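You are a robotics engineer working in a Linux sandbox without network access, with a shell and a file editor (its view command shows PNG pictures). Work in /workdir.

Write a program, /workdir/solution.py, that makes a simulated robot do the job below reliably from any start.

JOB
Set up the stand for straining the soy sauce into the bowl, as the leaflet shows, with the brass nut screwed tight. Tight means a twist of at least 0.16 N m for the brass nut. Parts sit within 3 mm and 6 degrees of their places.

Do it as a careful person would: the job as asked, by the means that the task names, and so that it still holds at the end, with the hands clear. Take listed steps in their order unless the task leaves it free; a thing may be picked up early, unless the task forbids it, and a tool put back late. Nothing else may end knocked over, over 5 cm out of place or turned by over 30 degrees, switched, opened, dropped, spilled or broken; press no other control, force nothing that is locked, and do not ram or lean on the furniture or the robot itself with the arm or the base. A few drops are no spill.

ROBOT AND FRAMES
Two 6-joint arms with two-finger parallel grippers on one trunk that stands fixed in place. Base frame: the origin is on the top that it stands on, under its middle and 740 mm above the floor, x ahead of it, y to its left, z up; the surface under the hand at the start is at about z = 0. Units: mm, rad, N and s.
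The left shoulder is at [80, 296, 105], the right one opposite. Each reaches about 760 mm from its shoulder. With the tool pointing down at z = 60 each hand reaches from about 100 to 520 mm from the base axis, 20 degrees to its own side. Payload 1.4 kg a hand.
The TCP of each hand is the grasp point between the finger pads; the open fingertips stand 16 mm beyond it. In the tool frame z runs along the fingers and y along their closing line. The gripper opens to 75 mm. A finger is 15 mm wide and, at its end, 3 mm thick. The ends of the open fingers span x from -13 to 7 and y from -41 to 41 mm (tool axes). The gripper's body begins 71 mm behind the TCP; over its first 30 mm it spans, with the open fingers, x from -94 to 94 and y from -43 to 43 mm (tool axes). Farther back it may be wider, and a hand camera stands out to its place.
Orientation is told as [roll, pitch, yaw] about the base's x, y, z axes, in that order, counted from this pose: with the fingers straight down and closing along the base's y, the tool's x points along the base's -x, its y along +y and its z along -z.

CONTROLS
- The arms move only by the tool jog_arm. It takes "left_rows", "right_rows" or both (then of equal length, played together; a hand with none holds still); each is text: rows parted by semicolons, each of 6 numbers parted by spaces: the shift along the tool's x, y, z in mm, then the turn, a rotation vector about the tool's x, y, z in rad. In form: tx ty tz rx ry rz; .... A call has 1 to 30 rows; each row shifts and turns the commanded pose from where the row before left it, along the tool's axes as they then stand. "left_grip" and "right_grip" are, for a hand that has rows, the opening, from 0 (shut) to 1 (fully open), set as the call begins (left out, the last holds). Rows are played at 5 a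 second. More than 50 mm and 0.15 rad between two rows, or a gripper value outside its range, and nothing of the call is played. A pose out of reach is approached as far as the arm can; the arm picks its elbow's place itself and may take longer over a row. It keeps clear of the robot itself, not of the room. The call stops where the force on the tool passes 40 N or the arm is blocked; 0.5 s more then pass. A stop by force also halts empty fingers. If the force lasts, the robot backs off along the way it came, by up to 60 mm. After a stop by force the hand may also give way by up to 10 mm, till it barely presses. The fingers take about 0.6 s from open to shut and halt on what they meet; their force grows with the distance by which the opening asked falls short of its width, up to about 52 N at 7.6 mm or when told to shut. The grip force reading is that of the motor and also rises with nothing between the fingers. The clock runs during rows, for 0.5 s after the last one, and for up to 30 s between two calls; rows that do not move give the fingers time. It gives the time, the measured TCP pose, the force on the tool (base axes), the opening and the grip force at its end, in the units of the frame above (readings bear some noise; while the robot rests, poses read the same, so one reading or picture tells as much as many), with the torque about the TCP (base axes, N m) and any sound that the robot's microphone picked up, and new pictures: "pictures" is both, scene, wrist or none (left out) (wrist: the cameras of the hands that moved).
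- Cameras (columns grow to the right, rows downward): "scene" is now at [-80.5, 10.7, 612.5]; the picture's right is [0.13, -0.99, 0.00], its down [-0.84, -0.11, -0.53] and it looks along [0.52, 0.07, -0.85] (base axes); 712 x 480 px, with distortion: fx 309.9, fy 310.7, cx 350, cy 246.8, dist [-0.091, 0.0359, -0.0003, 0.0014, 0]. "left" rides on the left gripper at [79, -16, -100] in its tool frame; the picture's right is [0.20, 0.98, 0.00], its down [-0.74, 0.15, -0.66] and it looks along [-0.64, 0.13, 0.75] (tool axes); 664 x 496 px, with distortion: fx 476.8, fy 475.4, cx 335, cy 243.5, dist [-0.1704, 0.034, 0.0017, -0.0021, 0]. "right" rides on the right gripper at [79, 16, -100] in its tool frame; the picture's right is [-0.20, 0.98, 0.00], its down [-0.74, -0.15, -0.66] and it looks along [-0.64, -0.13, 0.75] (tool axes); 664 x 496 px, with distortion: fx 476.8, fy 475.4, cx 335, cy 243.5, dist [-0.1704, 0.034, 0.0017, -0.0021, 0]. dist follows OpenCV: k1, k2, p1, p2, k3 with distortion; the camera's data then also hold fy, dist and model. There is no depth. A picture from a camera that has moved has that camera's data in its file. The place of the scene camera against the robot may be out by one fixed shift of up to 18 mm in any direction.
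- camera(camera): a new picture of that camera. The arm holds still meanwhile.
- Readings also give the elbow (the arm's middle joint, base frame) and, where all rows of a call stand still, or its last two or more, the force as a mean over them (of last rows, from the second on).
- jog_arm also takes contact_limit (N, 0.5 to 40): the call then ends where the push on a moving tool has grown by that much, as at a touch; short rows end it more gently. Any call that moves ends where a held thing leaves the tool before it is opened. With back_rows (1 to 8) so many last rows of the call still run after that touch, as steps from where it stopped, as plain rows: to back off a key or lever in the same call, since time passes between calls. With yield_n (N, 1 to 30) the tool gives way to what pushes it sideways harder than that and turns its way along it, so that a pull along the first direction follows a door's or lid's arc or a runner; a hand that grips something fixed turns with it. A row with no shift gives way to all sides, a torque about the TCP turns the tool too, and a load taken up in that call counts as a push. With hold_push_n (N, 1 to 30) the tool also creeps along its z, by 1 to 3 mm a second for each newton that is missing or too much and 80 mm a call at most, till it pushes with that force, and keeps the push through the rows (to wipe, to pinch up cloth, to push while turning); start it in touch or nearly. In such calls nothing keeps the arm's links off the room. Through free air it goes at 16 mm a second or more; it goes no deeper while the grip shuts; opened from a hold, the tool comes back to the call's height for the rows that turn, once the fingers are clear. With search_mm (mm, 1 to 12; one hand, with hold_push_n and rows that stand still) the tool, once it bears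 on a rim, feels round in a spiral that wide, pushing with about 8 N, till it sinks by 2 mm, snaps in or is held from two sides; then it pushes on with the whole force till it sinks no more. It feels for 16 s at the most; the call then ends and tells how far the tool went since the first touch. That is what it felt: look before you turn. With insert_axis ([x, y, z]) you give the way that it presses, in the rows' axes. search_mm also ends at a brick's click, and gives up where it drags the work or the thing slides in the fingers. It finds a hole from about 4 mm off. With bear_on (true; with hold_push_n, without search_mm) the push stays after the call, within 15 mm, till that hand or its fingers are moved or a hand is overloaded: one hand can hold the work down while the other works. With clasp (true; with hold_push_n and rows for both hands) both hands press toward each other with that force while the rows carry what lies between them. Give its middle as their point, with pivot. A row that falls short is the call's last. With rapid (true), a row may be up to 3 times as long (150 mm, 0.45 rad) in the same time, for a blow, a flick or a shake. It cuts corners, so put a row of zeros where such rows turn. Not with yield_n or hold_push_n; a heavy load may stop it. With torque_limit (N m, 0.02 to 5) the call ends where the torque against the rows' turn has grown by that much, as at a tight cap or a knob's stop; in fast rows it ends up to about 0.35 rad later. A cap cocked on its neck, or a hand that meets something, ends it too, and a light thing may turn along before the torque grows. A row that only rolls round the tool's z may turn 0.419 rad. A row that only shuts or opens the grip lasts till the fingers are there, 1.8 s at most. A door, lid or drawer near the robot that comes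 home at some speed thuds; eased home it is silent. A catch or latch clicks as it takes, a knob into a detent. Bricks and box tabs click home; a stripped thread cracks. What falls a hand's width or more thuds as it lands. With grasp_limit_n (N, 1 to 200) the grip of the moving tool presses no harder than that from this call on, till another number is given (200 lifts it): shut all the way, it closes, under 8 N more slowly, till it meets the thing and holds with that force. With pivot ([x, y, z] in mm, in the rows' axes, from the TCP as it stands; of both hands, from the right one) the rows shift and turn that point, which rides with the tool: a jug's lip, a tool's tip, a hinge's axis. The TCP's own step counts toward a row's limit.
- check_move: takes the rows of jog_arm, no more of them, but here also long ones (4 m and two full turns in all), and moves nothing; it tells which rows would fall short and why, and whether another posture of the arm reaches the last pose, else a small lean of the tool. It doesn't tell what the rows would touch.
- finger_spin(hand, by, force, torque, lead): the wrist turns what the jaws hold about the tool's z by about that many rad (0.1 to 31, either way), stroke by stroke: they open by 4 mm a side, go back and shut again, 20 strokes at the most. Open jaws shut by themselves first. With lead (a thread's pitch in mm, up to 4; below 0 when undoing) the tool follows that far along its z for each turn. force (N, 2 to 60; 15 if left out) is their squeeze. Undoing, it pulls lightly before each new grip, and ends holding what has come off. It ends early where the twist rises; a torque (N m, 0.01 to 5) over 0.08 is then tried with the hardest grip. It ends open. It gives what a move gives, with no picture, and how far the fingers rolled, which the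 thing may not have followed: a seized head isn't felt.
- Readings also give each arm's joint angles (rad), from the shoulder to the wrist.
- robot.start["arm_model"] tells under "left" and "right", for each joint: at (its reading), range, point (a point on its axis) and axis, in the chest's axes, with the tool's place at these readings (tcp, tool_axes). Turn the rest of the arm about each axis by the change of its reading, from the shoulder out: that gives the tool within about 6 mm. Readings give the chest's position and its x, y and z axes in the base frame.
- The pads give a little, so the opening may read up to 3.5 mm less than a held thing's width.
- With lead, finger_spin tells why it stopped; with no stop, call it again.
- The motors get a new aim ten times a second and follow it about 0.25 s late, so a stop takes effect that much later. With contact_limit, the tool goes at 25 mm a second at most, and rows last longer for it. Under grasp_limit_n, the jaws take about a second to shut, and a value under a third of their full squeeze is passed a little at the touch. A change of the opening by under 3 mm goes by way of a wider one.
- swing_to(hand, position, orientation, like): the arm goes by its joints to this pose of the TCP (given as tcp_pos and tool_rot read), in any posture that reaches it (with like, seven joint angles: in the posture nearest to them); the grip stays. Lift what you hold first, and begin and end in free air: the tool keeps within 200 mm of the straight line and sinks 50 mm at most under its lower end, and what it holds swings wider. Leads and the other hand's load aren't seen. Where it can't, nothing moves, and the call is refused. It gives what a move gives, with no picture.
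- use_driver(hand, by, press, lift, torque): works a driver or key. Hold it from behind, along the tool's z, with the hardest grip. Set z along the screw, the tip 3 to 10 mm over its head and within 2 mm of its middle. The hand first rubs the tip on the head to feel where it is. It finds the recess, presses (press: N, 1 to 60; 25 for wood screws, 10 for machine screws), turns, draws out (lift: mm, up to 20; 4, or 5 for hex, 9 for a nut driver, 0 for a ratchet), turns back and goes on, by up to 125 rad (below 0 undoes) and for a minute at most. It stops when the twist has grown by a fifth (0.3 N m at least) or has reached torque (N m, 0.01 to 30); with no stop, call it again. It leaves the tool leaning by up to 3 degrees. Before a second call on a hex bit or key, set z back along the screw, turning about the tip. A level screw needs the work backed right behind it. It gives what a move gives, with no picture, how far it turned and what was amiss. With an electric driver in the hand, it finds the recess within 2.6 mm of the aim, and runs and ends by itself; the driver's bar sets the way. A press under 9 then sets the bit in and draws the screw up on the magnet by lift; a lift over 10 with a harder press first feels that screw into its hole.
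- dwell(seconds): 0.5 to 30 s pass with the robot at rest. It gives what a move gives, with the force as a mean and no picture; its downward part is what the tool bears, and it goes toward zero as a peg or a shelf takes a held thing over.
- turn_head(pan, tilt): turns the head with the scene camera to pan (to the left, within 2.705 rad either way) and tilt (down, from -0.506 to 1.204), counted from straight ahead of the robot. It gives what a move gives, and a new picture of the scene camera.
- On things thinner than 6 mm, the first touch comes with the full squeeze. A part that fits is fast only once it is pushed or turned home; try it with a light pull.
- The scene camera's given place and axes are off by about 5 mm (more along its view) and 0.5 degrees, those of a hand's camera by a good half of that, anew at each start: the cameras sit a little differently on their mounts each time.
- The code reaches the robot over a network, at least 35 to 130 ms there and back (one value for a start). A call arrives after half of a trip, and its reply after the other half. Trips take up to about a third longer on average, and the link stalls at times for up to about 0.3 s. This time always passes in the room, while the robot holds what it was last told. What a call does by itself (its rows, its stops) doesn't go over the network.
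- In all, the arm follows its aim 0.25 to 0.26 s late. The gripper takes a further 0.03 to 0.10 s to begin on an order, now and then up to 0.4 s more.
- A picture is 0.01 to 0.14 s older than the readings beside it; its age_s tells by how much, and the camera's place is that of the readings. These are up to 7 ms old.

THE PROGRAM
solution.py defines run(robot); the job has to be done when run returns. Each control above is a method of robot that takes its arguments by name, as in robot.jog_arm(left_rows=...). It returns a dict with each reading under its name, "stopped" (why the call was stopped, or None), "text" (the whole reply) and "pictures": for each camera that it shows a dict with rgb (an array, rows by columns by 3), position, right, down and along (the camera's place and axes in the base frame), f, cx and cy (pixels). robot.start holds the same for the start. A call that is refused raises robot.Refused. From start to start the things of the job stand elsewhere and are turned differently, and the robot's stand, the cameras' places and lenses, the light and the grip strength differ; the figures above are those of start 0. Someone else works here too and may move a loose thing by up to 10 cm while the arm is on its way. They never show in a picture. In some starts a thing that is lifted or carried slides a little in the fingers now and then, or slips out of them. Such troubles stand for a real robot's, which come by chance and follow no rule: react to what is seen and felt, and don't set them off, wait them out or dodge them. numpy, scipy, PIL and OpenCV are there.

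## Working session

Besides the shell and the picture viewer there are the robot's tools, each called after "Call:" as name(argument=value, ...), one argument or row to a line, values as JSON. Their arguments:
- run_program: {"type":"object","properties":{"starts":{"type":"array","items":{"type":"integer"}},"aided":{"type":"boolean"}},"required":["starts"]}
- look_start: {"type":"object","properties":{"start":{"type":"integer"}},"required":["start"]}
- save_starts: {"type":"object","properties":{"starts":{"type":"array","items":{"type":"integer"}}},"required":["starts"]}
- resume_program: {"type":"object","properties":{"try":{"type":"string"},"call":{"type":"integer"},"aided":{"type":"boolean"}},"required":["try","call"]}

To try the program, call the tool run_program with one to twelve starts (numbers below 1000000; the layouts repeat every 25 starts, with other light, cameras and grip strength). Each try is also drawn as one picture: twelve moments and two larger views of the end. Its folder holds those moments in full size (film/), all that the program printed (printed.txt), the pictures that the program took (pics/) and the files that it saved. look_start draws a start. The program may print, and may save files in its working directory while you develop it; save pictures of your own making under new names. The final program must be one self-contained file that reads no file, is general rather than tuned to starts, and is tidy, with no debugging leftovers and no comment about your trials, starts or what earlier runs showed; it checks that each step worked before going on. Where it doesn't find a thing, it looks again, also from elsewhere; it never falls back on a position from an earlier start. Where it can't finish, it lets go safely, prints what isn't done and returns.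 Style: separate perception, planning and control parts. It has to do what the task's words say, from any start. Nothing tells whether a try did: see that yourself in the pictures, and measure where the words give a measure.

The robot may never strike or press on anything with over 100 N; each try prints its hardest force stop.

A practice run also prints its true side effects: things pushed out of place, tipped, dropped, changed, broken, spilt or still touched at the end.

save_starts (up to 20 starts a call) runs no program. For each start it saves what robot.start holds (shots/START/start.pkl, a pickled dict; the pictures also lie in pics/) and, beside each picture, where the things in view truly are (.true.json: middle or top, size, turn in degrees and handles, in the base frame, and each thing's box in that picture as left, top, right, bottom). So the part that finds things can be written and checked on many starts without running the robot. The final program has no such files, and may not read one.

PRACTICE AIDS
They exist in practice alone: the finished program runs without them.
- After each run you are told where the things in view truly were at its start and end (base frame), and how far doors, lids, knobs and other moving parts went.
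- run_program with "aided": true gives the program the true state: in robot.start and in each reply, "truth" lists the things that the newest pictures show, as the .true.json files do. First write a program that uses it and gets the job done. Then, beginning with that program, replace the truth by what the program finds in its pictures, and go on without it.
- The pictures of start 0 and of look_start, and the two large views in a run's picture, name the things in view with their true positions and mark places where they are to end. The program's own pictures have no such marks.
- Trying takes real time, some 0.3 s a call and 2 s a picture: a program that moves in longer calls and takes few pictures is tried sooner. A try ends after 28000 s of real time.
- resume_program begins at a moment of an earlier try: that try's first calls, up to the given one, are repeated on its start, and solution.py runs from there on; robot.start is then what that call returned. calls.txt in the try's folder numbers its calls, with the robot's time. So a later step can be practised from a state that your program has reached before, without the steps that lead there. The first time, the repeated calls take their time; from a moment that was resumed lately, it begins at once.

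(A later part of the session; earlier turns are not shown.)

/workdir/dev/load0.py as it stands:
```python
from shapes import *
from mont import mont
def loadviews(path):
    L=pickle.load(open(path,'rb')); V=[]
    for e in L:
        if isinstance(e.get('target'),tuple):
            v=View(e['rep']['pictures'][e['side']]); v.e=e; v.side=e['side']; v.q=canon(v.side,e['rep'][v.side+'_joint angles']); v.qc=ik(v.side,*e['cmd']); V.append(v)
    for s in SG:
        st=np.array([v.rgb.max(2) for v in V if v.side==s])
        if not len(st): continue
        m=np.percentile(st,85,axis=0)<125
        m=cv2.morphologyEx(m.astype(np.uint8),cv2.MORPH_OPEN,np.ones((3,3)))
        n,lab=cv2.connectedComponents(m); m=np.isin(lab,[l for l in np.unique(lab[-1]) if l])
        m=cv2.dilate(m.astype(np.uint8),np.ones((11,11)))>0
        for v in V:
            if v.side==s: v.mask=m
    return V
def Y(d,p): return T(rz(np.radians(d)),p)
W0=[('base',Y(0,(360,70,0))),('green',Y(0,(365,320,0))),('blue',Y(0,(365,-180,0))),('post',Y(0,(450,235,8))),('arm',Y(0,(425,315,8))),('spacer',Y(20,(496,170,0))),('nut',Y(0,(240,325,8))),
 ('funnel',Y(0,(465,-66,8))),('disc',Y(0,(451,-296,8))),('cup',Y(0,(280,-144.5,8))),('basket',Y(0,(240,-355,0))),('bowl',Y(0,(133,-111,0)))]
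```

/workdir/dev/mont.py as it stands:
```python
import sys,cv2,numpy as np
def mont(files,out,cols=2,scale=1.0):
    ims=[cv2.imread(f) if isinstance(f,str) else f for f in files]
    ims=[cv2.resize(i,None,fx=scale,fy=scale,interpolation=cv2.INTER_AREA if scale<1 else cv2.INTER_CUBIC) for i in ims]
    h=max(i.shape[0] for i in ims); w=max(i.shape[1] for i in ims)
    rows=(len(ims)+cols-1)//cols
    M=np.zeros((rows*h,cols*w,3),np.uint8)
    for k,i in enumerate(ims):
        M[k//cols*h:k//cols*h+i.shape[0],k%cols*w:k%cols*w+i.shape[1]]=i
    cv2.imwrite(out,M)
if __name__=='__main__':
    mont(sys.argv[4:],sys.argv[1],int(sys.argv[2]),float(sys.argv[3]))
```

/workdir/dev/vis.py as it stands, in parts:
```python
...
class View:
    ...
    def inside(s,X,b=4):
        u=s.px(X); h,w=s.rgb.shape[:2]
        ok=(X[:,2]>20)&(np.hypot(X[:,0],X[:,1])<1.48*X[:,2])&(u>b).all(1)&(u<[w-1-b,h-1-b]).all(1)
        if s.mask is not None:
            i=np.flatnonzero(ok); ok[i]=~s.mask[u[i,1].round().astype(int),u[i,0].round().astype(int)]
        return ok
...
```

Call:
run_program(
  starts=[12,13,14,15,16,18,19,20,21,22,23,24],
  aided=true,
)

```text
start 12: the program ran to its end; ended at 12 s after 6 calls; force stops 0; side effects: none; picture: runs/012_start12/film.png
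truly, at the start (base frame, mm): catch bowl middle [399.0, -358.0, 29.0], turned -4.0 degrees; square post middle [450.0, 135.0, 113.0], turned -90.0 degrees; ring arm middle [189.0, 169.0, 22.0], turned -2.0 degrees; steel funnel middle [455.0, -160.0, 47.0], turned 138.0 degrees; red spacer middle [372.0, 72.0, 13.0], turned 24.0 degrees; ring arm middle [363.0, 215.0, 30.0], turned -90.0 degrees; strainer cup middle [182.0, -264.0, 22.0], turned -19.0 degrees; seed basket middle [475.0, -260.0, 25.0], turned -57.0 degrees; brass nut middle [346.0, 317.0, 17.0], turned 4.0 degrees; blue board middle [365.0, -280.0, 16.0], turned -90.0 degrees; green board middle [365.0, 220.0, 17.0], turned -90.0 degrees; straining stand leaflet middle [620.0, -220.0, 133.0], turned -90.0 degrees; blue straining cloth middle [591.0, 232.0, 15.0]; teal t-shirt middle [437.0, -535.0, 41.0]; washing tub middle [445.0, -540.0, 35.0], turned 0.0 degrees; slate base middle [360.0, -30.0, 30.0], turned -90.0 degrees
truly, at the end (base frame, mm): catch bowl middle [399.0, -358.0, 29.0], turned -4.0 degrees; square post middle [450.0, 135.0, 113.0], turned -90.0 degrees; ring arm middle [189.0, 169.0, 22.0], turned -2.0 degrees; steel funnel middle [455.0, -160.0, 47.0], turned 138.0 degrees; gauze disc middle [240.0, -426.0, 20.0], turned -158.0 degrees; red spacer middle [372.0, 72.0, 13.0], turned 24.0 degrees; ring arm middle [363.0, 215.0, 30.0], turned -90.0 degrees; strainer cup middle [182.0, -264.0, 22.0], turned -19.0 degrees; seed basket middle [475.0, -260.0, 25.0], turned -57.0 degrees; brass nut middle [346.0, 317.0, 17.0], turned 4.0 degrees

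start 13: the program ran to its end; ended at 12 s after 6 calls; force stops 0; side effects: none; picture: runs/012_start13/film.png
truly, at the start (base frame, mm): catch bowl middle [453.0, -362.0, 29.0], turned 94.0 degrees; square post middle [444.0, 148.0, 113.0], turned -89.0 degrees; ring arm middle [256.0, 352.0, 30.0], turned -123.0 degrees; steel funnel middle [452.0, -220.0, 47.0], turned -137.0 degrees; gauze disc middle [316.0, -252.0, 24.0], turned -111.0 degrees; red spacer middle [178.0, -91.0, 10.0], turned 2.0 degrees; ring arm middle [335.0, 172.0, 30.0], turned 30.0 degrees; strainer cup middle [225.0, -178.0, 29.0], turned 90.0 degrees; seed basket middle [272.0, -385.0, 25.0], turned -26.0 degrees; brass nut middle [182.0, -3.0, 9.0], turned 101.0 degrees; blue board middle [361.0, -273.0, 16.0], turned -91.0 degrees; green board middle [357.0, 231.0, 17.0], turned -89.0 degrees; blue straining cloth middle [591.0, 232.0, 15.0]; straining stand leaflet middle [620.0, -220.0, 133.0], turned -90.0 degrees; teal t-shirt middle [437.0, -535.0, 41.0]; washing tub middle [445.0, -540.0, 35.0], turned 0.0 degrees
truly, at the end (base frame, mm): catch bowl middle [453.0, -362.0, 29.0], turned 94.0 degrees; square post middle [444.0, 148.0, 113.0], turned -89.0 degrees; ring arm middle [256.0, 352.0, 30.0], turned -123.0 degrees; steel funnel middle [452.0, -220.0, 47.0], turned -137.0 degrees; gauze disc middle [316.0, -252.0, 24.0], turned -111.0 degrees; red spacer middle [178.0, -91.0, 10.0], turned 2.0 degrees; ring arm middle [335.0, 172.0, 30.0], turned 30.0 degrees; strainer cup middle [225.0, -178.0, 29.0], turned 90.0 degrees; seed basket middle [272.0, -385.0, 25.0], turned -26.0 degrees; brass nut middle [182.0, -3.0, 9.0], turned 101.0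 degrees

start 14: the program ran to its end; ended at 12 s after 6 calls; force stops 0; side effects: none; picture: runs/012_start14/film.png
truly, at the start (base frame, mm): catch bowl middle [420.0, -535.0, 29.0], turned -90.0 degrees; square post middle [450.0, -65.0, 113.0], turned -90.0 degrees; ring arm middle [206.0, -36.0, 26.0], turned 180.0 degrees; steel funnel middle [192.0, -346.0, 39.0], turned 12.0 degrees; gauze disc middle [319.0, -398.0, 24.0], turned -59.0 degrees; red spacer middle [311.0, -66.0, 18.0], turned 36.0 degrees; ring arm middle [363.0, 15.0, 30.0], turned -90.0 degrees; strainer cup middle [203.0, -504.0, 22.0], turned -88.0 degrees; seed basket middle [325.0, -529.0, 25.0], turned -14.0 degrees; brass nut middle [320.0, 226.0, 9.0], turned -122.0 degrees; blue board middle [365.0, -480.0, 16.0], turned -90.0 degrees; white muslin middle [631.0, 227.0, 17.0]; green board middle [365.0, 20.0, 17.0], turned -90.0 degrees; blue straining cloth middle [591.0, 32.0, 15.0]; teal t-shirt middle [437.0, -735.0, 41.0]; washing tub middle [445.0, -740.0, 35.0], turned 0.0 degrees
truly, at the end (base frame, mm): square post middle [450.0, -65.0, 113.0], turned -90.0 degrees; ring arm middle [206.0, -36.0, 26.0], turned 180.0 degrees; steel funnel middle [192.0, -346.0, 39.0], turned 12.0 degrees; gauze disc middle [319.0, -398.0, 24.0], turned -59.0 degrees; red spacer middle [311.0, -66.0, 18.0], turned 36.0 degrees; ring arm middle [363.0, 15.0, 30.0], turned -90.0 degrees; brass nut middle [320.0, 226.0, 9.0], turned -122.0 degrees

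start 15: the program ran to its end; ended at 13 s after 6 calls; force stops 0; side effects: none; picture: runs/012_start15/film.png
truly, at the start (base frame, mm): catch bowl middle [414.0, -11.0, 29.0], turned -85.0 degrees; square post middle [450.0, 435.0, 113.0], turned -90.0 degrees; ring arm middle [423.0, 726.0, 22.0], turned 64.0 degrees; steel funnel middle [440.0, 134.0, 47.0], turned 114.0 degrees; gauze disc middle [360.0, 80.0, 24.0], turned -90.0 degrees; ring arm middle [363.0, 515.0, 30.0], turned -90.0 degrees; strainer cup middle [209.0, 59.0, 22.0], turned -133.0 degrees; seed basket middle [154.0, -71.0, 17.0], turned 4.0 degrees; brass nut middle [180.0, 261.0, 9.0], turned -41.0 degrees; teal t-shirt middle [437.0, -235.0, 40.0]; washing tub middle [445.0, -240.0, 35.0], turned 0.0 degrees; green board middle [365.0, 520.0, 17.0], turned -90.0 degrees; blue board middle [365.0, 20.0, 16.0], turned -90.0 degrees; slate base middle [360.0, 270.0, 30.0], turned -90.0 degrees; straining stand leaflet middle [608.0, 82.0, 133.0], turned -90.0 degrees; blue straining cloth middle [591.0, 532.0, 15.0]
truly, at the end (base frame, mm): catch bowl middle [414.0, -11.0, 29.0], turned -85.0 degrees; square post middle [450.0, 435.0, 113.0], turned -90.0 degrees; ring arm middle [423.0, 726.0, 22.0], turned 64.0 degrees; steel funnel middle [440.0, 134.0, 47.0], turned 114.0 degrees; gauze disc middle [360.0, 80.0, 24.0], turned -90.0 degrees; red spacer middle [159.0, 430.0, 10.0], turned -121.0 degrees; ring arm middle [363.0, 515.0, 30.0], turned -90.0 degrees; strainer cup middle [209.0, 59.0, 22.0], turned -133.0 degrees; seed basket middle [154.0, -71.0, 17.0], turned 4.0 degrees; brass nut middle [180.0, 261.0, 9.0], turned -41.0 degrees

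start 16: the program ran to its end; ended at 11 s after 6 calls; force stops 0; side effects: none; picture: runs/012_start16/film.png
truly, at the start (base frame, mm): catch bowl middle [354.0, -318.0, 29.0], turned 116.0 degrees; square post middle [400.0, 185.0, 113.0], turned -90.0 degrees; ring arm middle [313.0, 355.0, 30.0], turned -90.0 degrees; steel funnel middle [415.0, -170.0, 47.0], turned 17.0 degrees; gauze disc middle [297.0, -109.0, 24.0], turned 163.0 degrees; red spacer middle [190.0, 226.0, 18.0], turned 139.0 degrees; ring arm middle [313.0, 265.0, 30.0], turned -90.0 degrees; strainer cup middle [125.0, -106.0, 22.0], turned 139.0 degrees; seed basket middle [221.0, -230.0, 25.0], turned -19.0 degrees; brass nut middle [274.0, 146.0, 17.0], turned -43.0 degrees; green board middle [315.0, 270.0, 17.0], turned -90.0 degrees; blue board middle [315.0, -230.0, 16.0], turned -90.0 degrees; blue straining cloth middle [541.0, 282.0, 15.0]; teal t-shirt middle [387.0, -485.0, 41.0]; straining stand leaflet middle [570.0, -154.0, 133.0], turned -89.0 degrees; washing tub middle [395.0, -490.0, 35.0], turned 0.0 degrees
truly, at the end (base frame, mm): catch bowl middle [354.0, -318.0, 29.0], turned 116.0 degrees; square post middle [400.0, 185.0, 113.0], turned -90.0 degrees; ring arm middle [313.0, 355.0, 30.0], turned -90.0 degrees; steel funnel middle [415.0, -170.0, 47.0], turned 17.0 degrees; gauze disc middle [297.0, -109.0, 24.0], turned 163.0 degrees; red spacer middle [190.0, 226.0, 18.0], turned 139.0 degrees; ring arm middle [313.0, 265.0, 30.0], turned -90.0 degrees; strainer cup middle [125.0, -106.0, 22.0], turned 139.0 degrees; seed basket middle [221.0, -230.0, 25.0], turned -19.0 degrees; brass nut middle [274.0, 146.0, 17.0], turned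 -43.0 degrees; green board middle [315.0, 270.0, 17.0], turned -90.0 degrees

start 18: the program ran to its end; ended at 11 s after 6 calls; force stops 0; side effects: none; picture: runs/012_start18/film.png
truly, at the start (base frame, mm): catch bowl middle [435.0, -351.0, 29.0], turned 77.0 degrees; square post middle [450.0, 135.0, 113.0], turned -90.0 degrees; ring arm middle [310.0, 394.0, 27.0], turned -164.0 degrees; steel funnel middle [446.0, -160.0, 47.0], turned -144.0 degrees; gauze disc middle [319.0, -187.0, 24.0], turned 173.0 degrees; red spacer middle [204.0, 90.0, 10.0], turned 19.0 degrees; ring arm middle [304.0, 186.0, 30.0], turned -13.0 degrees; seed basket middle [255.0, -299.0, 25.0], turned 105.0 degrees; brass nut middle [182.0, -209.0, 9.0], turned 152.0 degrees; blue board middle [365.0, -280.0, 16.0], turned -90.0 degrees; green board middle [365.0, 220.0, 17.0], turned -90.0 degrees; straining stand leaflet middle [620.0, -220.0, 133.0], turned -90.0 degrees; blue straining cloth middle [591.0, 232.0, 15.0]; teal t-shirt middle [437.0, -535.0, 41.0]; washing tub middle [445.0, -540.0, 35.0], turned 0.0 degrees; slate base middle [360.0, -30.0, 30.0], turned -90.0 degrees
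truly, at the end (base frame, mm): catch bowl middle [435.0, -351.0, 29.0], turned 77.0 degrees; square post middle [450.0, 135.0, 113.0], turned -90.0 degrees; ring arm middle [310.0, 394.0, 27.0], turned -164.0 degrees; steel funnel middle [446.0, -160.0, 47.0], turned -144.0 degrees; gauze disc middle [319.0, -187.0, 24.0], turned 173.0 degrees; red spacer middle [204.0, 90.0, 10.0], turned 19.0 degrees; ring arm middle [304.0, 186.0, 30.0], turned -13.0 degrees; strainer cup middle [155.0, -387.0, 22.0], turned -77.0 degrees; seed basket middle [255.0, -299.0, 25.0], turned 105.0 degrees; brass nut middle [182.0, -209.0, 9.0], turned 152.0 degrees

start 19: the program ran to its end; ended at 12 s after 6 calls; force stops 0; side effects: none; picture: runs/012_start19/film.png
truly, at the start (base frame, mm): catch bowl middle [455.0, -533.0, 29.0], turned -7.0 degrees; square post middle [450.0, -65.0, 113.0], turned -90.0 degrees; ring arm middle [408.0, 140.0, 30.0], turned -126.0 degrees; steel funnel middle [242.0, -655.0, 39.0], turned 53.0 degrees; gauze disc middle [360.0, -420.0, 24.0], turned -90.0 degrees; red spacer middle [196.0, -218.0, 10.0], turned 8.0 degrees; ring arm middle [363.0, 15.0, 30.0], turned -90.0 degrees; strainer cup middle [241.0, -394.0, 30.0], turned 108.0 degrees; seed basket middle [355.0, -599.0, 25.0], turned -22.0 degrees; brass nut middle [200.0, -76.0, 9.0], turned -94.0 degrees; blue board middle [365.0, -480.0, 16.0], turned -90.0 degrees; white muslin middle [631.0, 227.0, 17.0]; green board middle [365.0, 20.0, 17.0], turned -90.0 degrees; blue straining cloth middle [591.0, 32.0, 15.0]; teal t-shirt middle [437.0, -735.0, 41.0]; washing tub middle [445.0, -740.0, 35.0], turned 0.0 degrees
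truly, at the end (base frame, mm): square post middle [450.0, -65.0, 113.0], turned -90.0 degrees; ring arm middle [408.0, 140.0, 30.0], turned -126.0 degrees; gauze disc middle [360.0, -420.0, 24.0], turned -90.0 degrees; red spacer middle [196.0, -218.0, 10.0], turned 8.0 degrees; ring arm middle [363.0, 15.0, 30.0], turned -90.0 degrees; strainer cup middle [241.0, -394.0, 30.0], turned 108.0 degrees; brass nut middle [200.0, -76.0, 9.0], turned -94.0 degrees

start 20: the program ran to its end; ended at 11 s after 6 calls; force stops 0; side effects: none; picture: runs/012_start20/film.png
truly, at the start (base frame, mm): catch bowl middle [406.0, -259.0, 29.0], turned 79.0 degrees; square post middle [447.0, 257.0, 113.0], turned -86.0 degrees; ring arm middle [306.0, 436.0, 30.0], turned -65.0 degrees; steel funnel middle [479.0, -93.0, 47.0], turned 3.0 degrees; gauze disc middle [182.0, -220.0, 16.0], turned 111.0 degrees; red spacer middle [221.0, 36.0, 10.0], turned -155.0 degrees; ring arm middle [277.0, 236.0, 30.0], turned -76.0 degrees; strainer cup middle [244.0, -125.0, 33.0], turned 8.0 degrees; seed basket middle [283.0, -290.0, 25.0], turned -25.0 degrees; brass nut middle [161.0, -45.0, 9.0], turned -104.0 degrees; green board middle [357.0, 336.0, 17.0], turned -86.0 degrees; blue board middle [365.0, -180.0, 16.0], turned -90.0 degrees; teal t-shirt middle [437.0, -435.0, 41.0]; washing tub middle [445.0, -440.0, 35.0], turned 0.0 degrees; slate base middle [360.0, 70.0, 30.0], turned -90.0 degrees; straining stand leaflet middle [620.0, -120.0, 133.0], turned -90.0 degrees
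truly, at the end (base frame, mm): catch bowl middle [406.0, -259.0, 29.0], turned 79.0 degrees; square post middle [447.0, 257.0, 113.0], turned -86.0 degrees; ring arm middle [306.0, 436.0, 30.0], turned -65.0 degrees; steel funnel middle [479.0, -93.0, 47.0], turned 3.0 degrees; gauze disc middle [182.0, -220.0, 16.0], turned 111.0 degrees; red spacer middle [221.0, 36.0, 10.0], turned -155.0 degrees; ring arm middle [277.0, 236.0, 30.0], turned -76.0 degrees; strainer cup middle [244.0, -125.0, 33.0], turned 8.0 degrees; seed basket middle [283.0, -290.0, 25.0], turned -25.0 degrees; brass nut middle [161.0, -45.0, 9.0], turned -104.0 degrees

start 21: the program ran to its end; ended at 11 s after 6 calls; force stops 0; side effects: none; picture: runs/012_start21/film.png
truly, at the start (base frame, mm): catch bowl middle [370.0, -485.0, 29.0], turned -90.0 degrees; square post middle [389.0, -17.0, 113.0], turned -90.0 degrees; ring arm middle [219.0, 197.0, 30.0], turned -130.0 degrees; steel funnel middle [408.0, -349.0, 47.0], turned 115.0 degrees; gauze disc middle [251.0, -413.0, 24.0], turned 59.0 degrees; red spacer middle [150.0, -130.0, 10.0], turned 7.0 degrees; ring arm middle [301.0, 63.0, 30.0], turned -90.0 degrees; strainer cup middle [159.0, -457.0, 26.0], turned -94.0 degrees; seed basket middle [246.0, -530.0, 25.0], turned -143.0 degrees; brass nut middle [95.0, -53.0, 9.0], turned 150.0 degrees; slate base middle [310.0, -180.0, 30.0], turned -90.0 degrees; straining stand leaflet middle [570.0, -370.0, 133.0], turned -90.0 degrees; blue board middle [315.0, -430.0, 16.0], turned -90.0 degrees; white muslin middle [581.0, 277.0, 17.0]; green board middle [304.0, 68.0, 17.0], turned -90.0 degrees; blue straining cloth middle [541.0, 82.0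, 15.0]
truly, at the end (base frame, mm): square post middle [389.0, -17.0, 113.0], turned -90.0 degrees; ring arm middle [219.0, 197.0, 30.0], turned -130.0 degrees; steel funnel middle [408.0, -349.0, 47.0], turned 115.0 degrees; gauze disc middle [251.0, -413.0, 24.0], turned 59.0 degrees; red spacer middle [150.0, -130.0, 10.0], turned 7.0 degrees; ring arm middle [301.0, 63.0, 30.0], turned -90.0 degrees; strainer cup middle [159.0, -457.0, 26.0], turned -94.0 degrees; brass nut middle [95.0, -53.0, 9.0], turned 150.0 degrees

start 22: the program ran to its end; ended at 11 s after 6 calls; force stops 0; side effects: none; picture: runs/012_start22/film.png
truly, at the start (base frame, mm): catch bowl middle [376.0, -274.0, 29.0], turned -93.0 degrees; square post middle [450.0, 235.0, 113.0], turned -90.0 degrees; ring arm middle [394.0, 518.0, 22.0], turned 121.0 degrees; steel funnel middle [462.0, -121.0, 47.0], turned -157.0 degrees; gauze disc middle [191.0, -130.0, 16.0], turned -135.0 degrees; red spacer middle [397.0, 173.0, 10.0], turned -60.0 degrees; ring arm middle [345.0, 313.0, 30.0], turned -81.0 degrees; strainer cup middle [282.0, -136.0, 30.0], turned -98.0 degrees; seed basket middle [263.0, -328.0, 22.0], turned 88.0 degrees; brass nut middle [236.0, 217.0, 17.0], turned -57.0 degrees; green board middle [365.0, 320.0, 17.0], turned -90.0 degrees; blue board middle [365.0, -180.0, 16.0], turned -90.0 degrees; teal t-shirt middle [437.0, -435.0, 41.0]; washing tub middle [445.0, -440.0, 35.0], turned 0.0 degrees; slate base middle [360.0, 70.0, 30.0], turned -90.0 degrees; straining stand leaflet middle [616.0, -110.0, 133.0], turned -90.0 degrees
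truly, at the end (base frame, mm): catch bowl middle [376.0, -274.0, 29.0], turned -93.0 degrees; square post middle [450.0, 235.0, 113.0], turned -90.0 degrees; ring arm middle [394.0, 518.0, 22.0], turned 121.0 degrees; steel funnel middle [462.0, -121.0, 47.0], turned -157.0 degrees; gauze disc middle [191.0, -130.0, 16.0], turned -135.0 degrees; red spacer middle [397.0, 173.0, 10.0], turned -60.0 degrees; ring arm middle [345.0, 313.0, 30.0], turned -81.0 degrees; strainer cup middle [282.0, -136.0, 30.0], turned -98.0 degrees; seed basket middle [263.0, -328.0, 22.0], turned 88.0 degrees; brass nut middle [236.0, 217.0, 17.0], turned -57.0 degrees

start 23: the program ran to its end; ended at 11 s after 6 calls; force stops 0; side effects: none; picture: runs/012_start23/film.png
truly, at the start (base frame, mm): catch bowl middle [420.0, -335.0, 29.0], turned -90.0 degrees; square post middle [450.0, 135.0, 113.0], turned -90.0 degrees; ring arm middle [302.0, 417.0, 26.0], turned -153.0 degrees; steel funnel middle [446.0, -178.0, 47.0], turned -175.0 degrees; gauze disc middle [213.0, -396.0, 20.0], turned -18.0 degrees; red spacer middle [334.0, 84.0, 16.0], turned -140.0 degrees; ring arm middle [363.0, 215.0, 30.0], turned -90.0 degrees; strainer cup middle [157.0, -97.0, 22.0], turned 163.0 degrees; seed basket middle [239.0, -204.0, 25.0], turned 124.0 degrees; brass nut middle [533.0, 380.0, 9.0], turned 139.0 degrees; blue board middle [365.0, -280.0, 16.0], turned -90.0 degrees; green board middle [365.0, 220.0, 17.0], turned -90.0 degrees; blue straining cloth middle [591.0, 232.0, 15.0]; straining stand leaflet middle [620.0, -220.0, 133.0], turned -90.0 degrees; teal t-shirt middle [437.0, -535.0, 41.0]; washing tub middle [445.0, -540.0, 35.0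], turned 0.0 degrees
truly, at the end (base frame, mm): catch bowl middle [420.0, -335.0, 29.0], turned -90.0 degrees; square post middle [450.0, 135.0, 113.0], turned -90.0 degrees; ring arm middle [302.0, 417.0, 26.0], turned -153.0 degrees; steel funnel middle [446.0, -178.0, 47.0], turned -175.0 degrees; gauze disc middle [213.0, -396.0, 20.0], turned -18.0 degrees; red spacer middle [334.0, 84.0, 16.0], turned -140.0 degrees; ring arm middle [363.0, 215.0, 30.0], turned -90.0 degrees; strainer cup middle [157.0, -97.0, 22.0], turned 163.0 degrees; seed basket middle [239.0, -204.0, 25.0], turned 124.0 degrees; brass nut middle [533.0, 380.0, 9.0], turned 139.0 degrees

start 24: the program ran to its end; ended at 11 s after 6 calls; force stops 0; side effects: none; picture: runs/012_start24/film.png
truly, at the start (base frame, mm): catch bowl middle [317.0, -359.0, 29.0], turned 129.0 degrees; square post middle [445.0, 136.0, 113.0], turned -90.0 degrees; ring arm middle [444.0, 396.0, 27.0], turned -179.0 degrees; steel funnel middle [470.0, -210.0, 47.0], turned 33.0 degrees; gauze disc middle [353.0, -180.0, 24.0], turned 84.0 degrees; red spacer middle [361.0, 375.0, 12.0], turned -16.0 degrees; ring arm middle [358.0, 216.0, 30.0], turned -90.0 degrees; strainer cup middle [280.0, -216.0, 30.0], turned 90.0 degrees; seed basket middle [127.0, -188.0, 17.0], turned -26.0 degrees; brass nut middle [270.0, 69.0, 15.0], turned -5.0 degrees; blue board middle [365.0, -280.0, 16.0], turned -90.0 degrees; green board middle [360.0, 221.0, 17.0], turned -90.0 degrees; blue straining cloth middle [591.0, 232.0, 15.0]; straining stand leaflet middle [626.0, -209.0, 133.0], turned -90.0 degrees; teal t-shirt middle [437.0, -535.0, 41.0]; washing tub middle [445.0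, -540.0, 35.0], turned 0.0 degrees
truly, at the end (base frame, mm): catch bowl middle [317.0, -359.0, 29.0], turned 129.0 degrees; square post middle [445.0, 136.0, 113.0], turned -90.0 degrees; ring arm middle [444.0, 396.0, 27.0], turned -179.0 degrees; steel funnel middle [470.0, -210.0, 47.0], turned 33.0 degrees; gauze disc middle [353.0, -180.0, 24.0], turned 84.0 degrees; red spacer middle [361.0, 375.0, 12.0], turned -16.0 degrees; ring arm middle [358.0, 216.0, 30.0], turned -90.0 degrees; strainer cup middle [280.0, -216.0, 30.0], turned 90.0 degrees; seed basket middle [127.0, -188.0, 17.0], turned -26.0 degrees; brass nut middle [270.0, 69.0, 15.0], turned -5.0 degrees
```

```bash
cd /workdir && ls runs/011_start5/pics | grep png; python3 dev/mont.py view/m1.png 3 0.8 runs/011_start{5,8,7}/pics/00{4,5,6}_scene.png
```

```text
000_left.png
000_right.png
000_scene.png
002_left.png
002_right.png
003_left.png
003_right.png
005_scene.png
006_scene.png
007_scene.png[ WARN:0@0.022] global loadsave.cpp:275 findDecoder imread_('runs/011_start5/pics/004_scene.png'): can't open/read file: check file path/integrity
[ WARN:0@0.068] global loadsave.cpp:275 findDecoder imread_('runs/011_start8/pics/004_scene.png'): can't open/read file: check file path/integrity
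[ WARN:0@0.106] global loadsave.cpp:275 findDecoder imread_('runs/011_start7/pics/004_scene.png'): can't open/read file: check file path/integrity
Traceback (most recent call last):
  File "/workdir/dev/mont.py", line 12, in <module>
    mont(sys.argv[4:],sys.argv[1],int(sys.argv[2]),float(sys.argv[3]))
    ~~~~^^^^^^^^^^^^^^^^^^^^^^^^^^^^^^^^^^^^^^^^^^^^^^^^^^^^^^^^^^^^^^
  File "/workdir/dev/mont.py", line 4, in mont
    ims=[cv2.resize(i,None,fx=scale,fy=scale,interpolation=cv2.INTER_AREA if scale<1 else cv2.INTER_CUBIC) for i in ims]
         ~~~~~~~~~~^^^^^^^^^^^^^^^^^^^^^^^^^^^^^^^^^^^^^^^^^^^^^^^^^^^^^^^^^^^^^^^^^^^^^^^^^^^^^^^^^^^^^^^
cv2.error: OpenCV(4.12.0) /io/opencv/modules/imgproc/src/resize.cpp:4208: error: (-215:Assertion failed) !ssize.empty() in function 'resize'
```

View /workdir/view/m1.png

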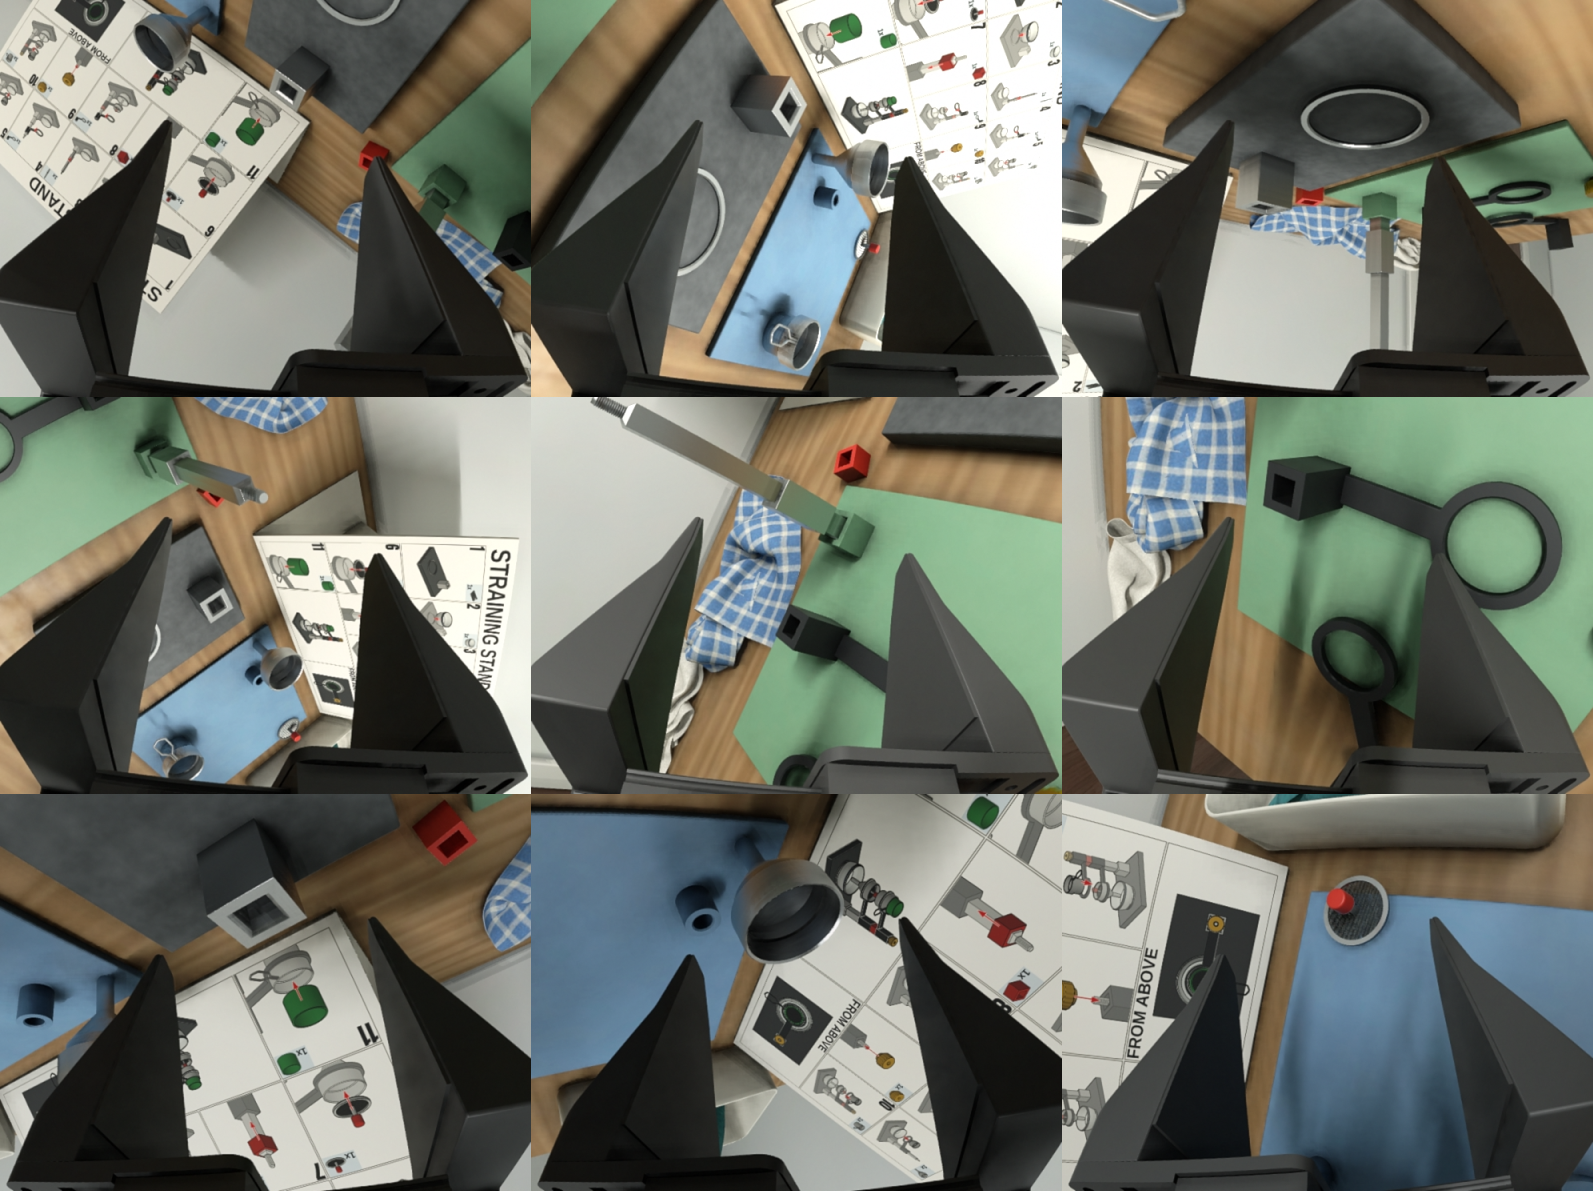

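```bash
cd /workdir && python3 dev/mont.py view/m1.png 3 0.85 runs/011_start{5,8}/pics/00{7,6,5}_scene.png runs/011_start5/pics/00{2_left,3_left,2_right}.png
```

```text
(no output)
```

View /workdir/view/m1.png

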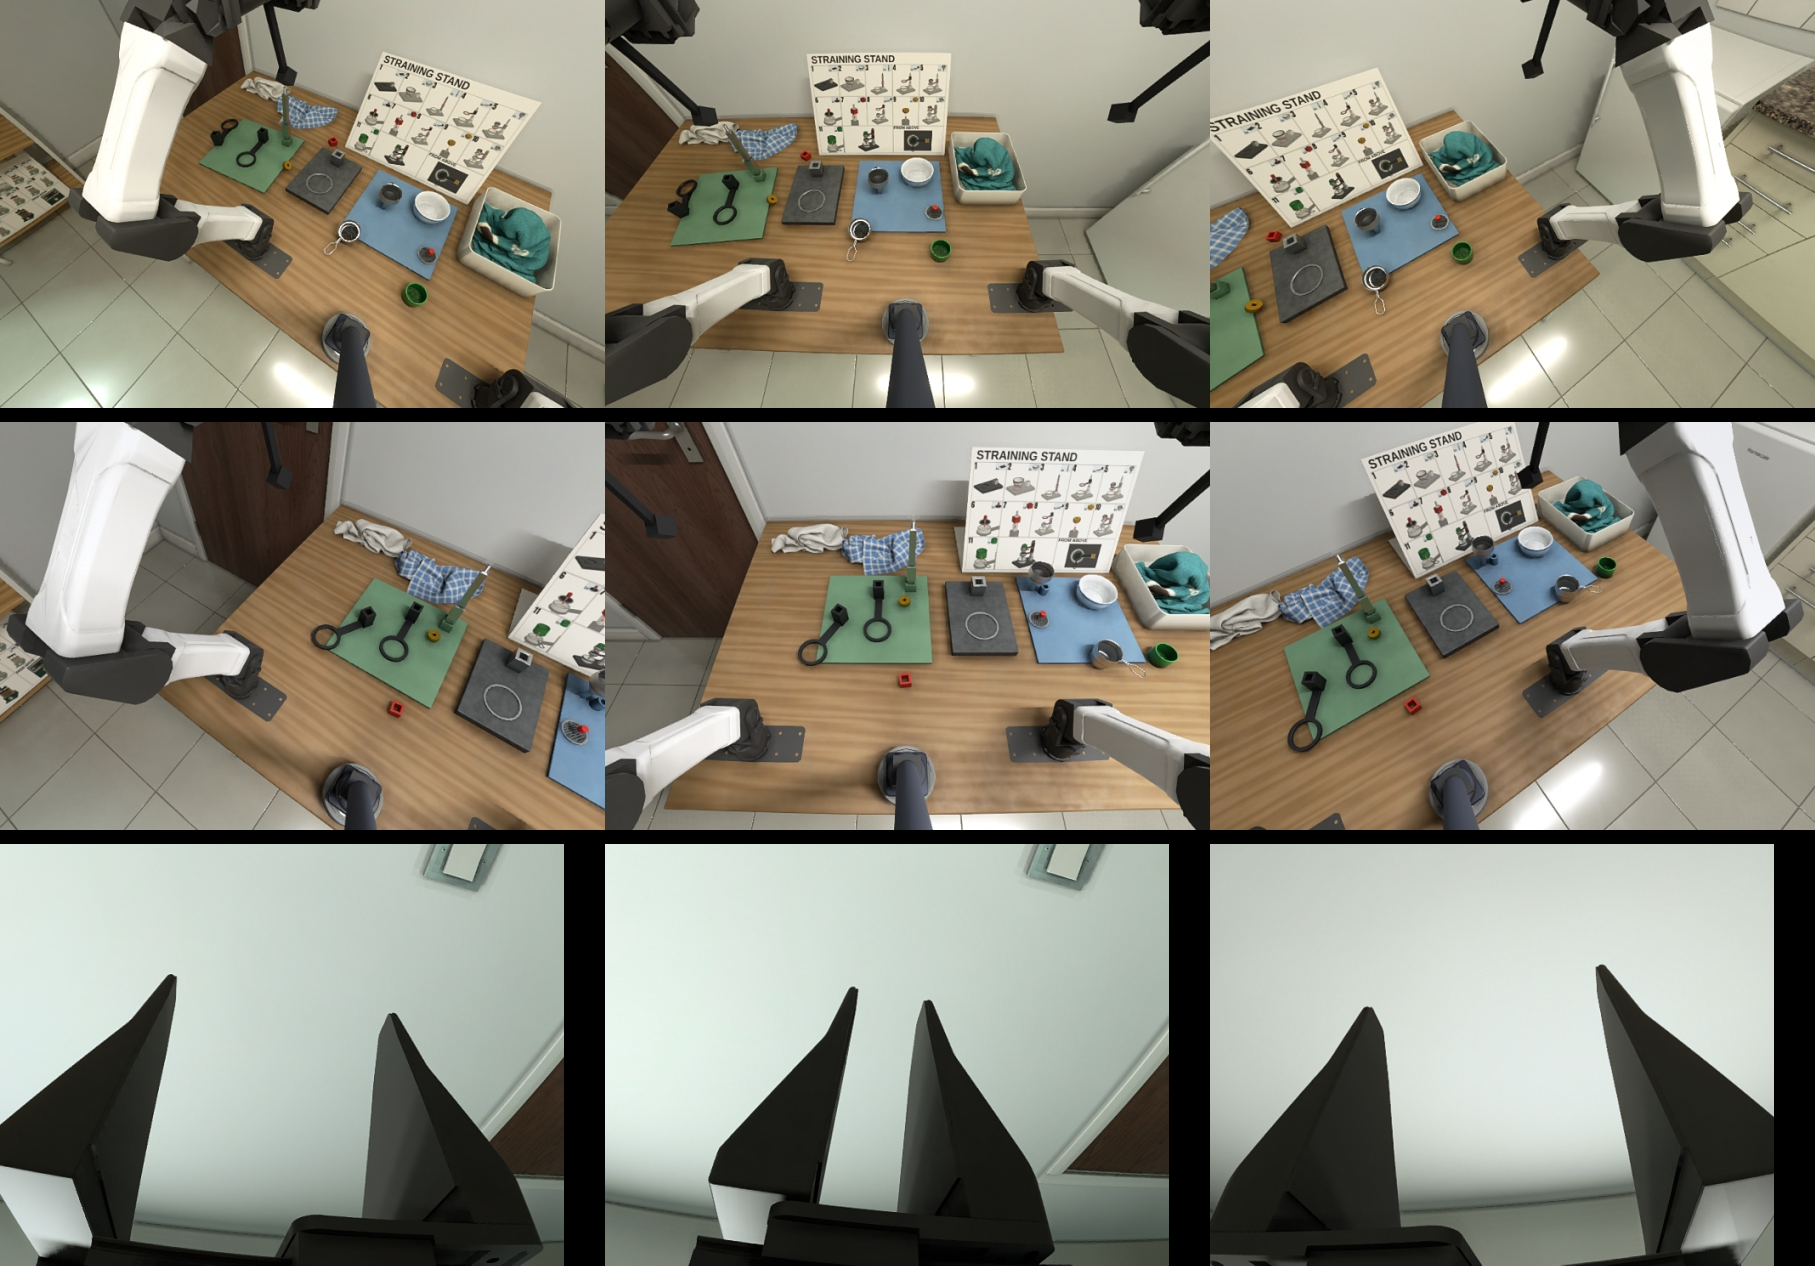

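```bash
cd /workdir/dev && python3 - <<'E'
from vis import *
from mont import mont
L=pickle.load(open('../runs/010_start0/log.pkl','rb'))
ims=[]
for e in L:
    if 'hand' in e:
        im=e['rep']['pictures']['left']['rgb'][...,::-1]
        ims.append((255*(im/255.)**0.55).astype(np.uint8))
print(len(ims))
mont(ims,'../view/m1.png',3,0.9)
E
```

```text
6
```

View /workdir/view/m1.png

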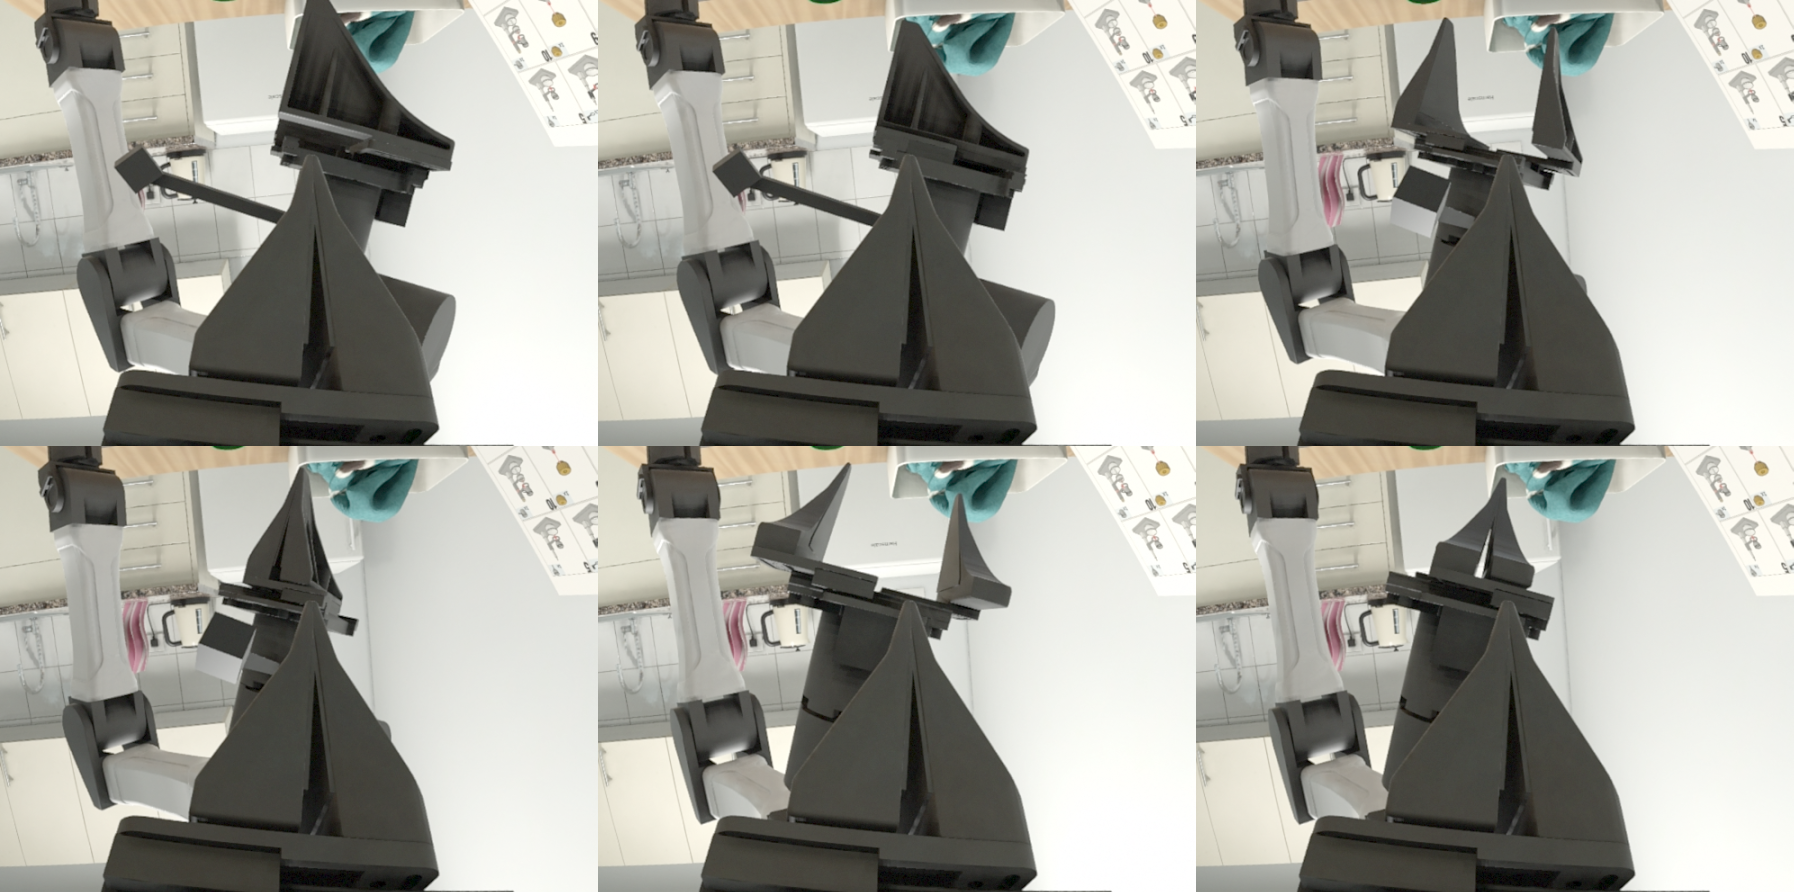

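```bash
cd /workdir/dev && python3 - <<'E'
from ba import *
V=loadviews('../runs/008_start0/log.pkl')
Ts,W,D,C=pickle.load(open('ba1.pkl','rb'))
print({k:round(float(v),1) for k,v in D.items()})
ims=[]
for name,n,half in (('cup',4,62),('nut',3,24),('funnel',3,50),('bowl',2,58),('basket',2,36),('disc',2,34)):
    M=dict(W)[name]; c=app(M,[0,20 if name=='cup' else 0,{'nut':8,'funnel':40}.get(name,20)]); c_=[]
    for v,t in zip(V,Ts):
        X=app(inv(t),c[None]); 
        if v.inside(X,60)[0]: c_.append((X[0,2],v,v.px(X)[0]))
    for z,v,u in sorted(c_,key=lambda a:a[0])[:n]:
        r=int(half*477/z); im=cv2.getRectSubPix(v.rgb[...,::-1].copy(),(2*r,2*r),tuple(u)); ims.append(cv2.resize(im,(400,400),interpolation=cv2.INTER_CUBIC))
mont(ims,'../view/m1.png',4)
import json,glob
for s in (1,2,8):
    for t in json.load(open(f'../shots/{s}/pics/000_scene.true.json'))['things']:
        if 'leaflet' in t['name']: print(t)
E
```

```text
{'bh': 19.5, 'sx': 70.6, 'so': 16.0, 'sh': 59.0, 'si': 8.2, 'sc': 10.1, 'scz': 57.2, 'rx': -35.0, 'ro': 39.2, 'ri': 35.6, 'rh': 23.1, 'p0': 7.9, 'p1': 10.9, 'pz1': 40.0, 'pz2': 85.8, 'p2': 6.9, 'pz3': 189.0, 'pz4': 192.0, 'p4': 4.0, 'pr': 3.6, 'pl': 210.2, 'ao': 12.8, 'ai': 7.1, 'ah': 43.5, 'al': 105.5, 'aro': 33.2, 'ari': 25.3, 'at': 5.1, 'ab': 8.8, 'ko': 11.9, 'ki': 7.4, 'kh': 19.6, 'nr': 14.1, 'nb': 7.0, 'nz': 4.8, 'nh': 16.9, 'ni': 4.4, 'fr': 29.0, 'fi': 26.7, 'fh': 77.1, 'fz1': 59.3, 'fr1': 24.4, 'fz2': 51.4, 'fs': 5.9, 'fz3': 27.3, 'fl': 62.3, 'fli': 23.6, 'gr': 25.2, 'gi': 21.4, 'gh': 3.2, 'gs': 3.1, 'gk': 6.7, 'gz': 17.6, 'gt': 30.1, 'cr': 29.1, 'ci': 26.8, 'ch': 43.9, 'cz': 26.2, 'cb': 24.3, 'cz2': 26.0, 'cl': 29.0, 'cli': 23.7, 'br': 24.8, 'bi': 22.4, 'bt': 33.3, 'wr': 48.3, 'wi': 48.3, 'wh': 41.6, 'wf': 33.4, 'wr1': 40.9, 'wz1': 9.2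, 'wr2': 45.1, 'wz2': 22.4, 'wb': 30.3, 'wbz': 5.2, 'hx': 85.7, 'hy': 85.1, 'ho': 13.8, 'hh': 34.1, 'jx': 75.5, 'jy': -70.0, 'jo': 11.9, 'ji': 6.5, 'jh': 32.5, 'bdh': 8.0, 'bdw': 130.0, 'bl': 105.0, 'bw': 75.0}
{'name': 'straining stand leaflet', 'centre': [620.0, -120.0, 133.0], 'size': [420.0, 193.0, 265.0], 'yaw': -90.0, 'tilt': 0, 'foot_top_z': [0.0, 265.0], 'box': [355, 38, 606, 222]}
{'name': 'straining stand leaflet', 'centre': [618.0, -104.0, 133.0], 'size': [420.0, 193.0, 265.0], 'yaw': -88.0, 'tilt': 0, 'foot_top_z': [0.0, 265.0], 'box': [339, 34, 556, 191]}
{'name': 'straining stand leaflet', 'centre': [610.0, -364.0, 133.0], 'size': [420.0, 193.0, 265.0], 'yaw': -89.0, 'tilt': 0, 'foot_top_z': [0.0, 265.0], 'box': [273, -7, 442, 155]}
```

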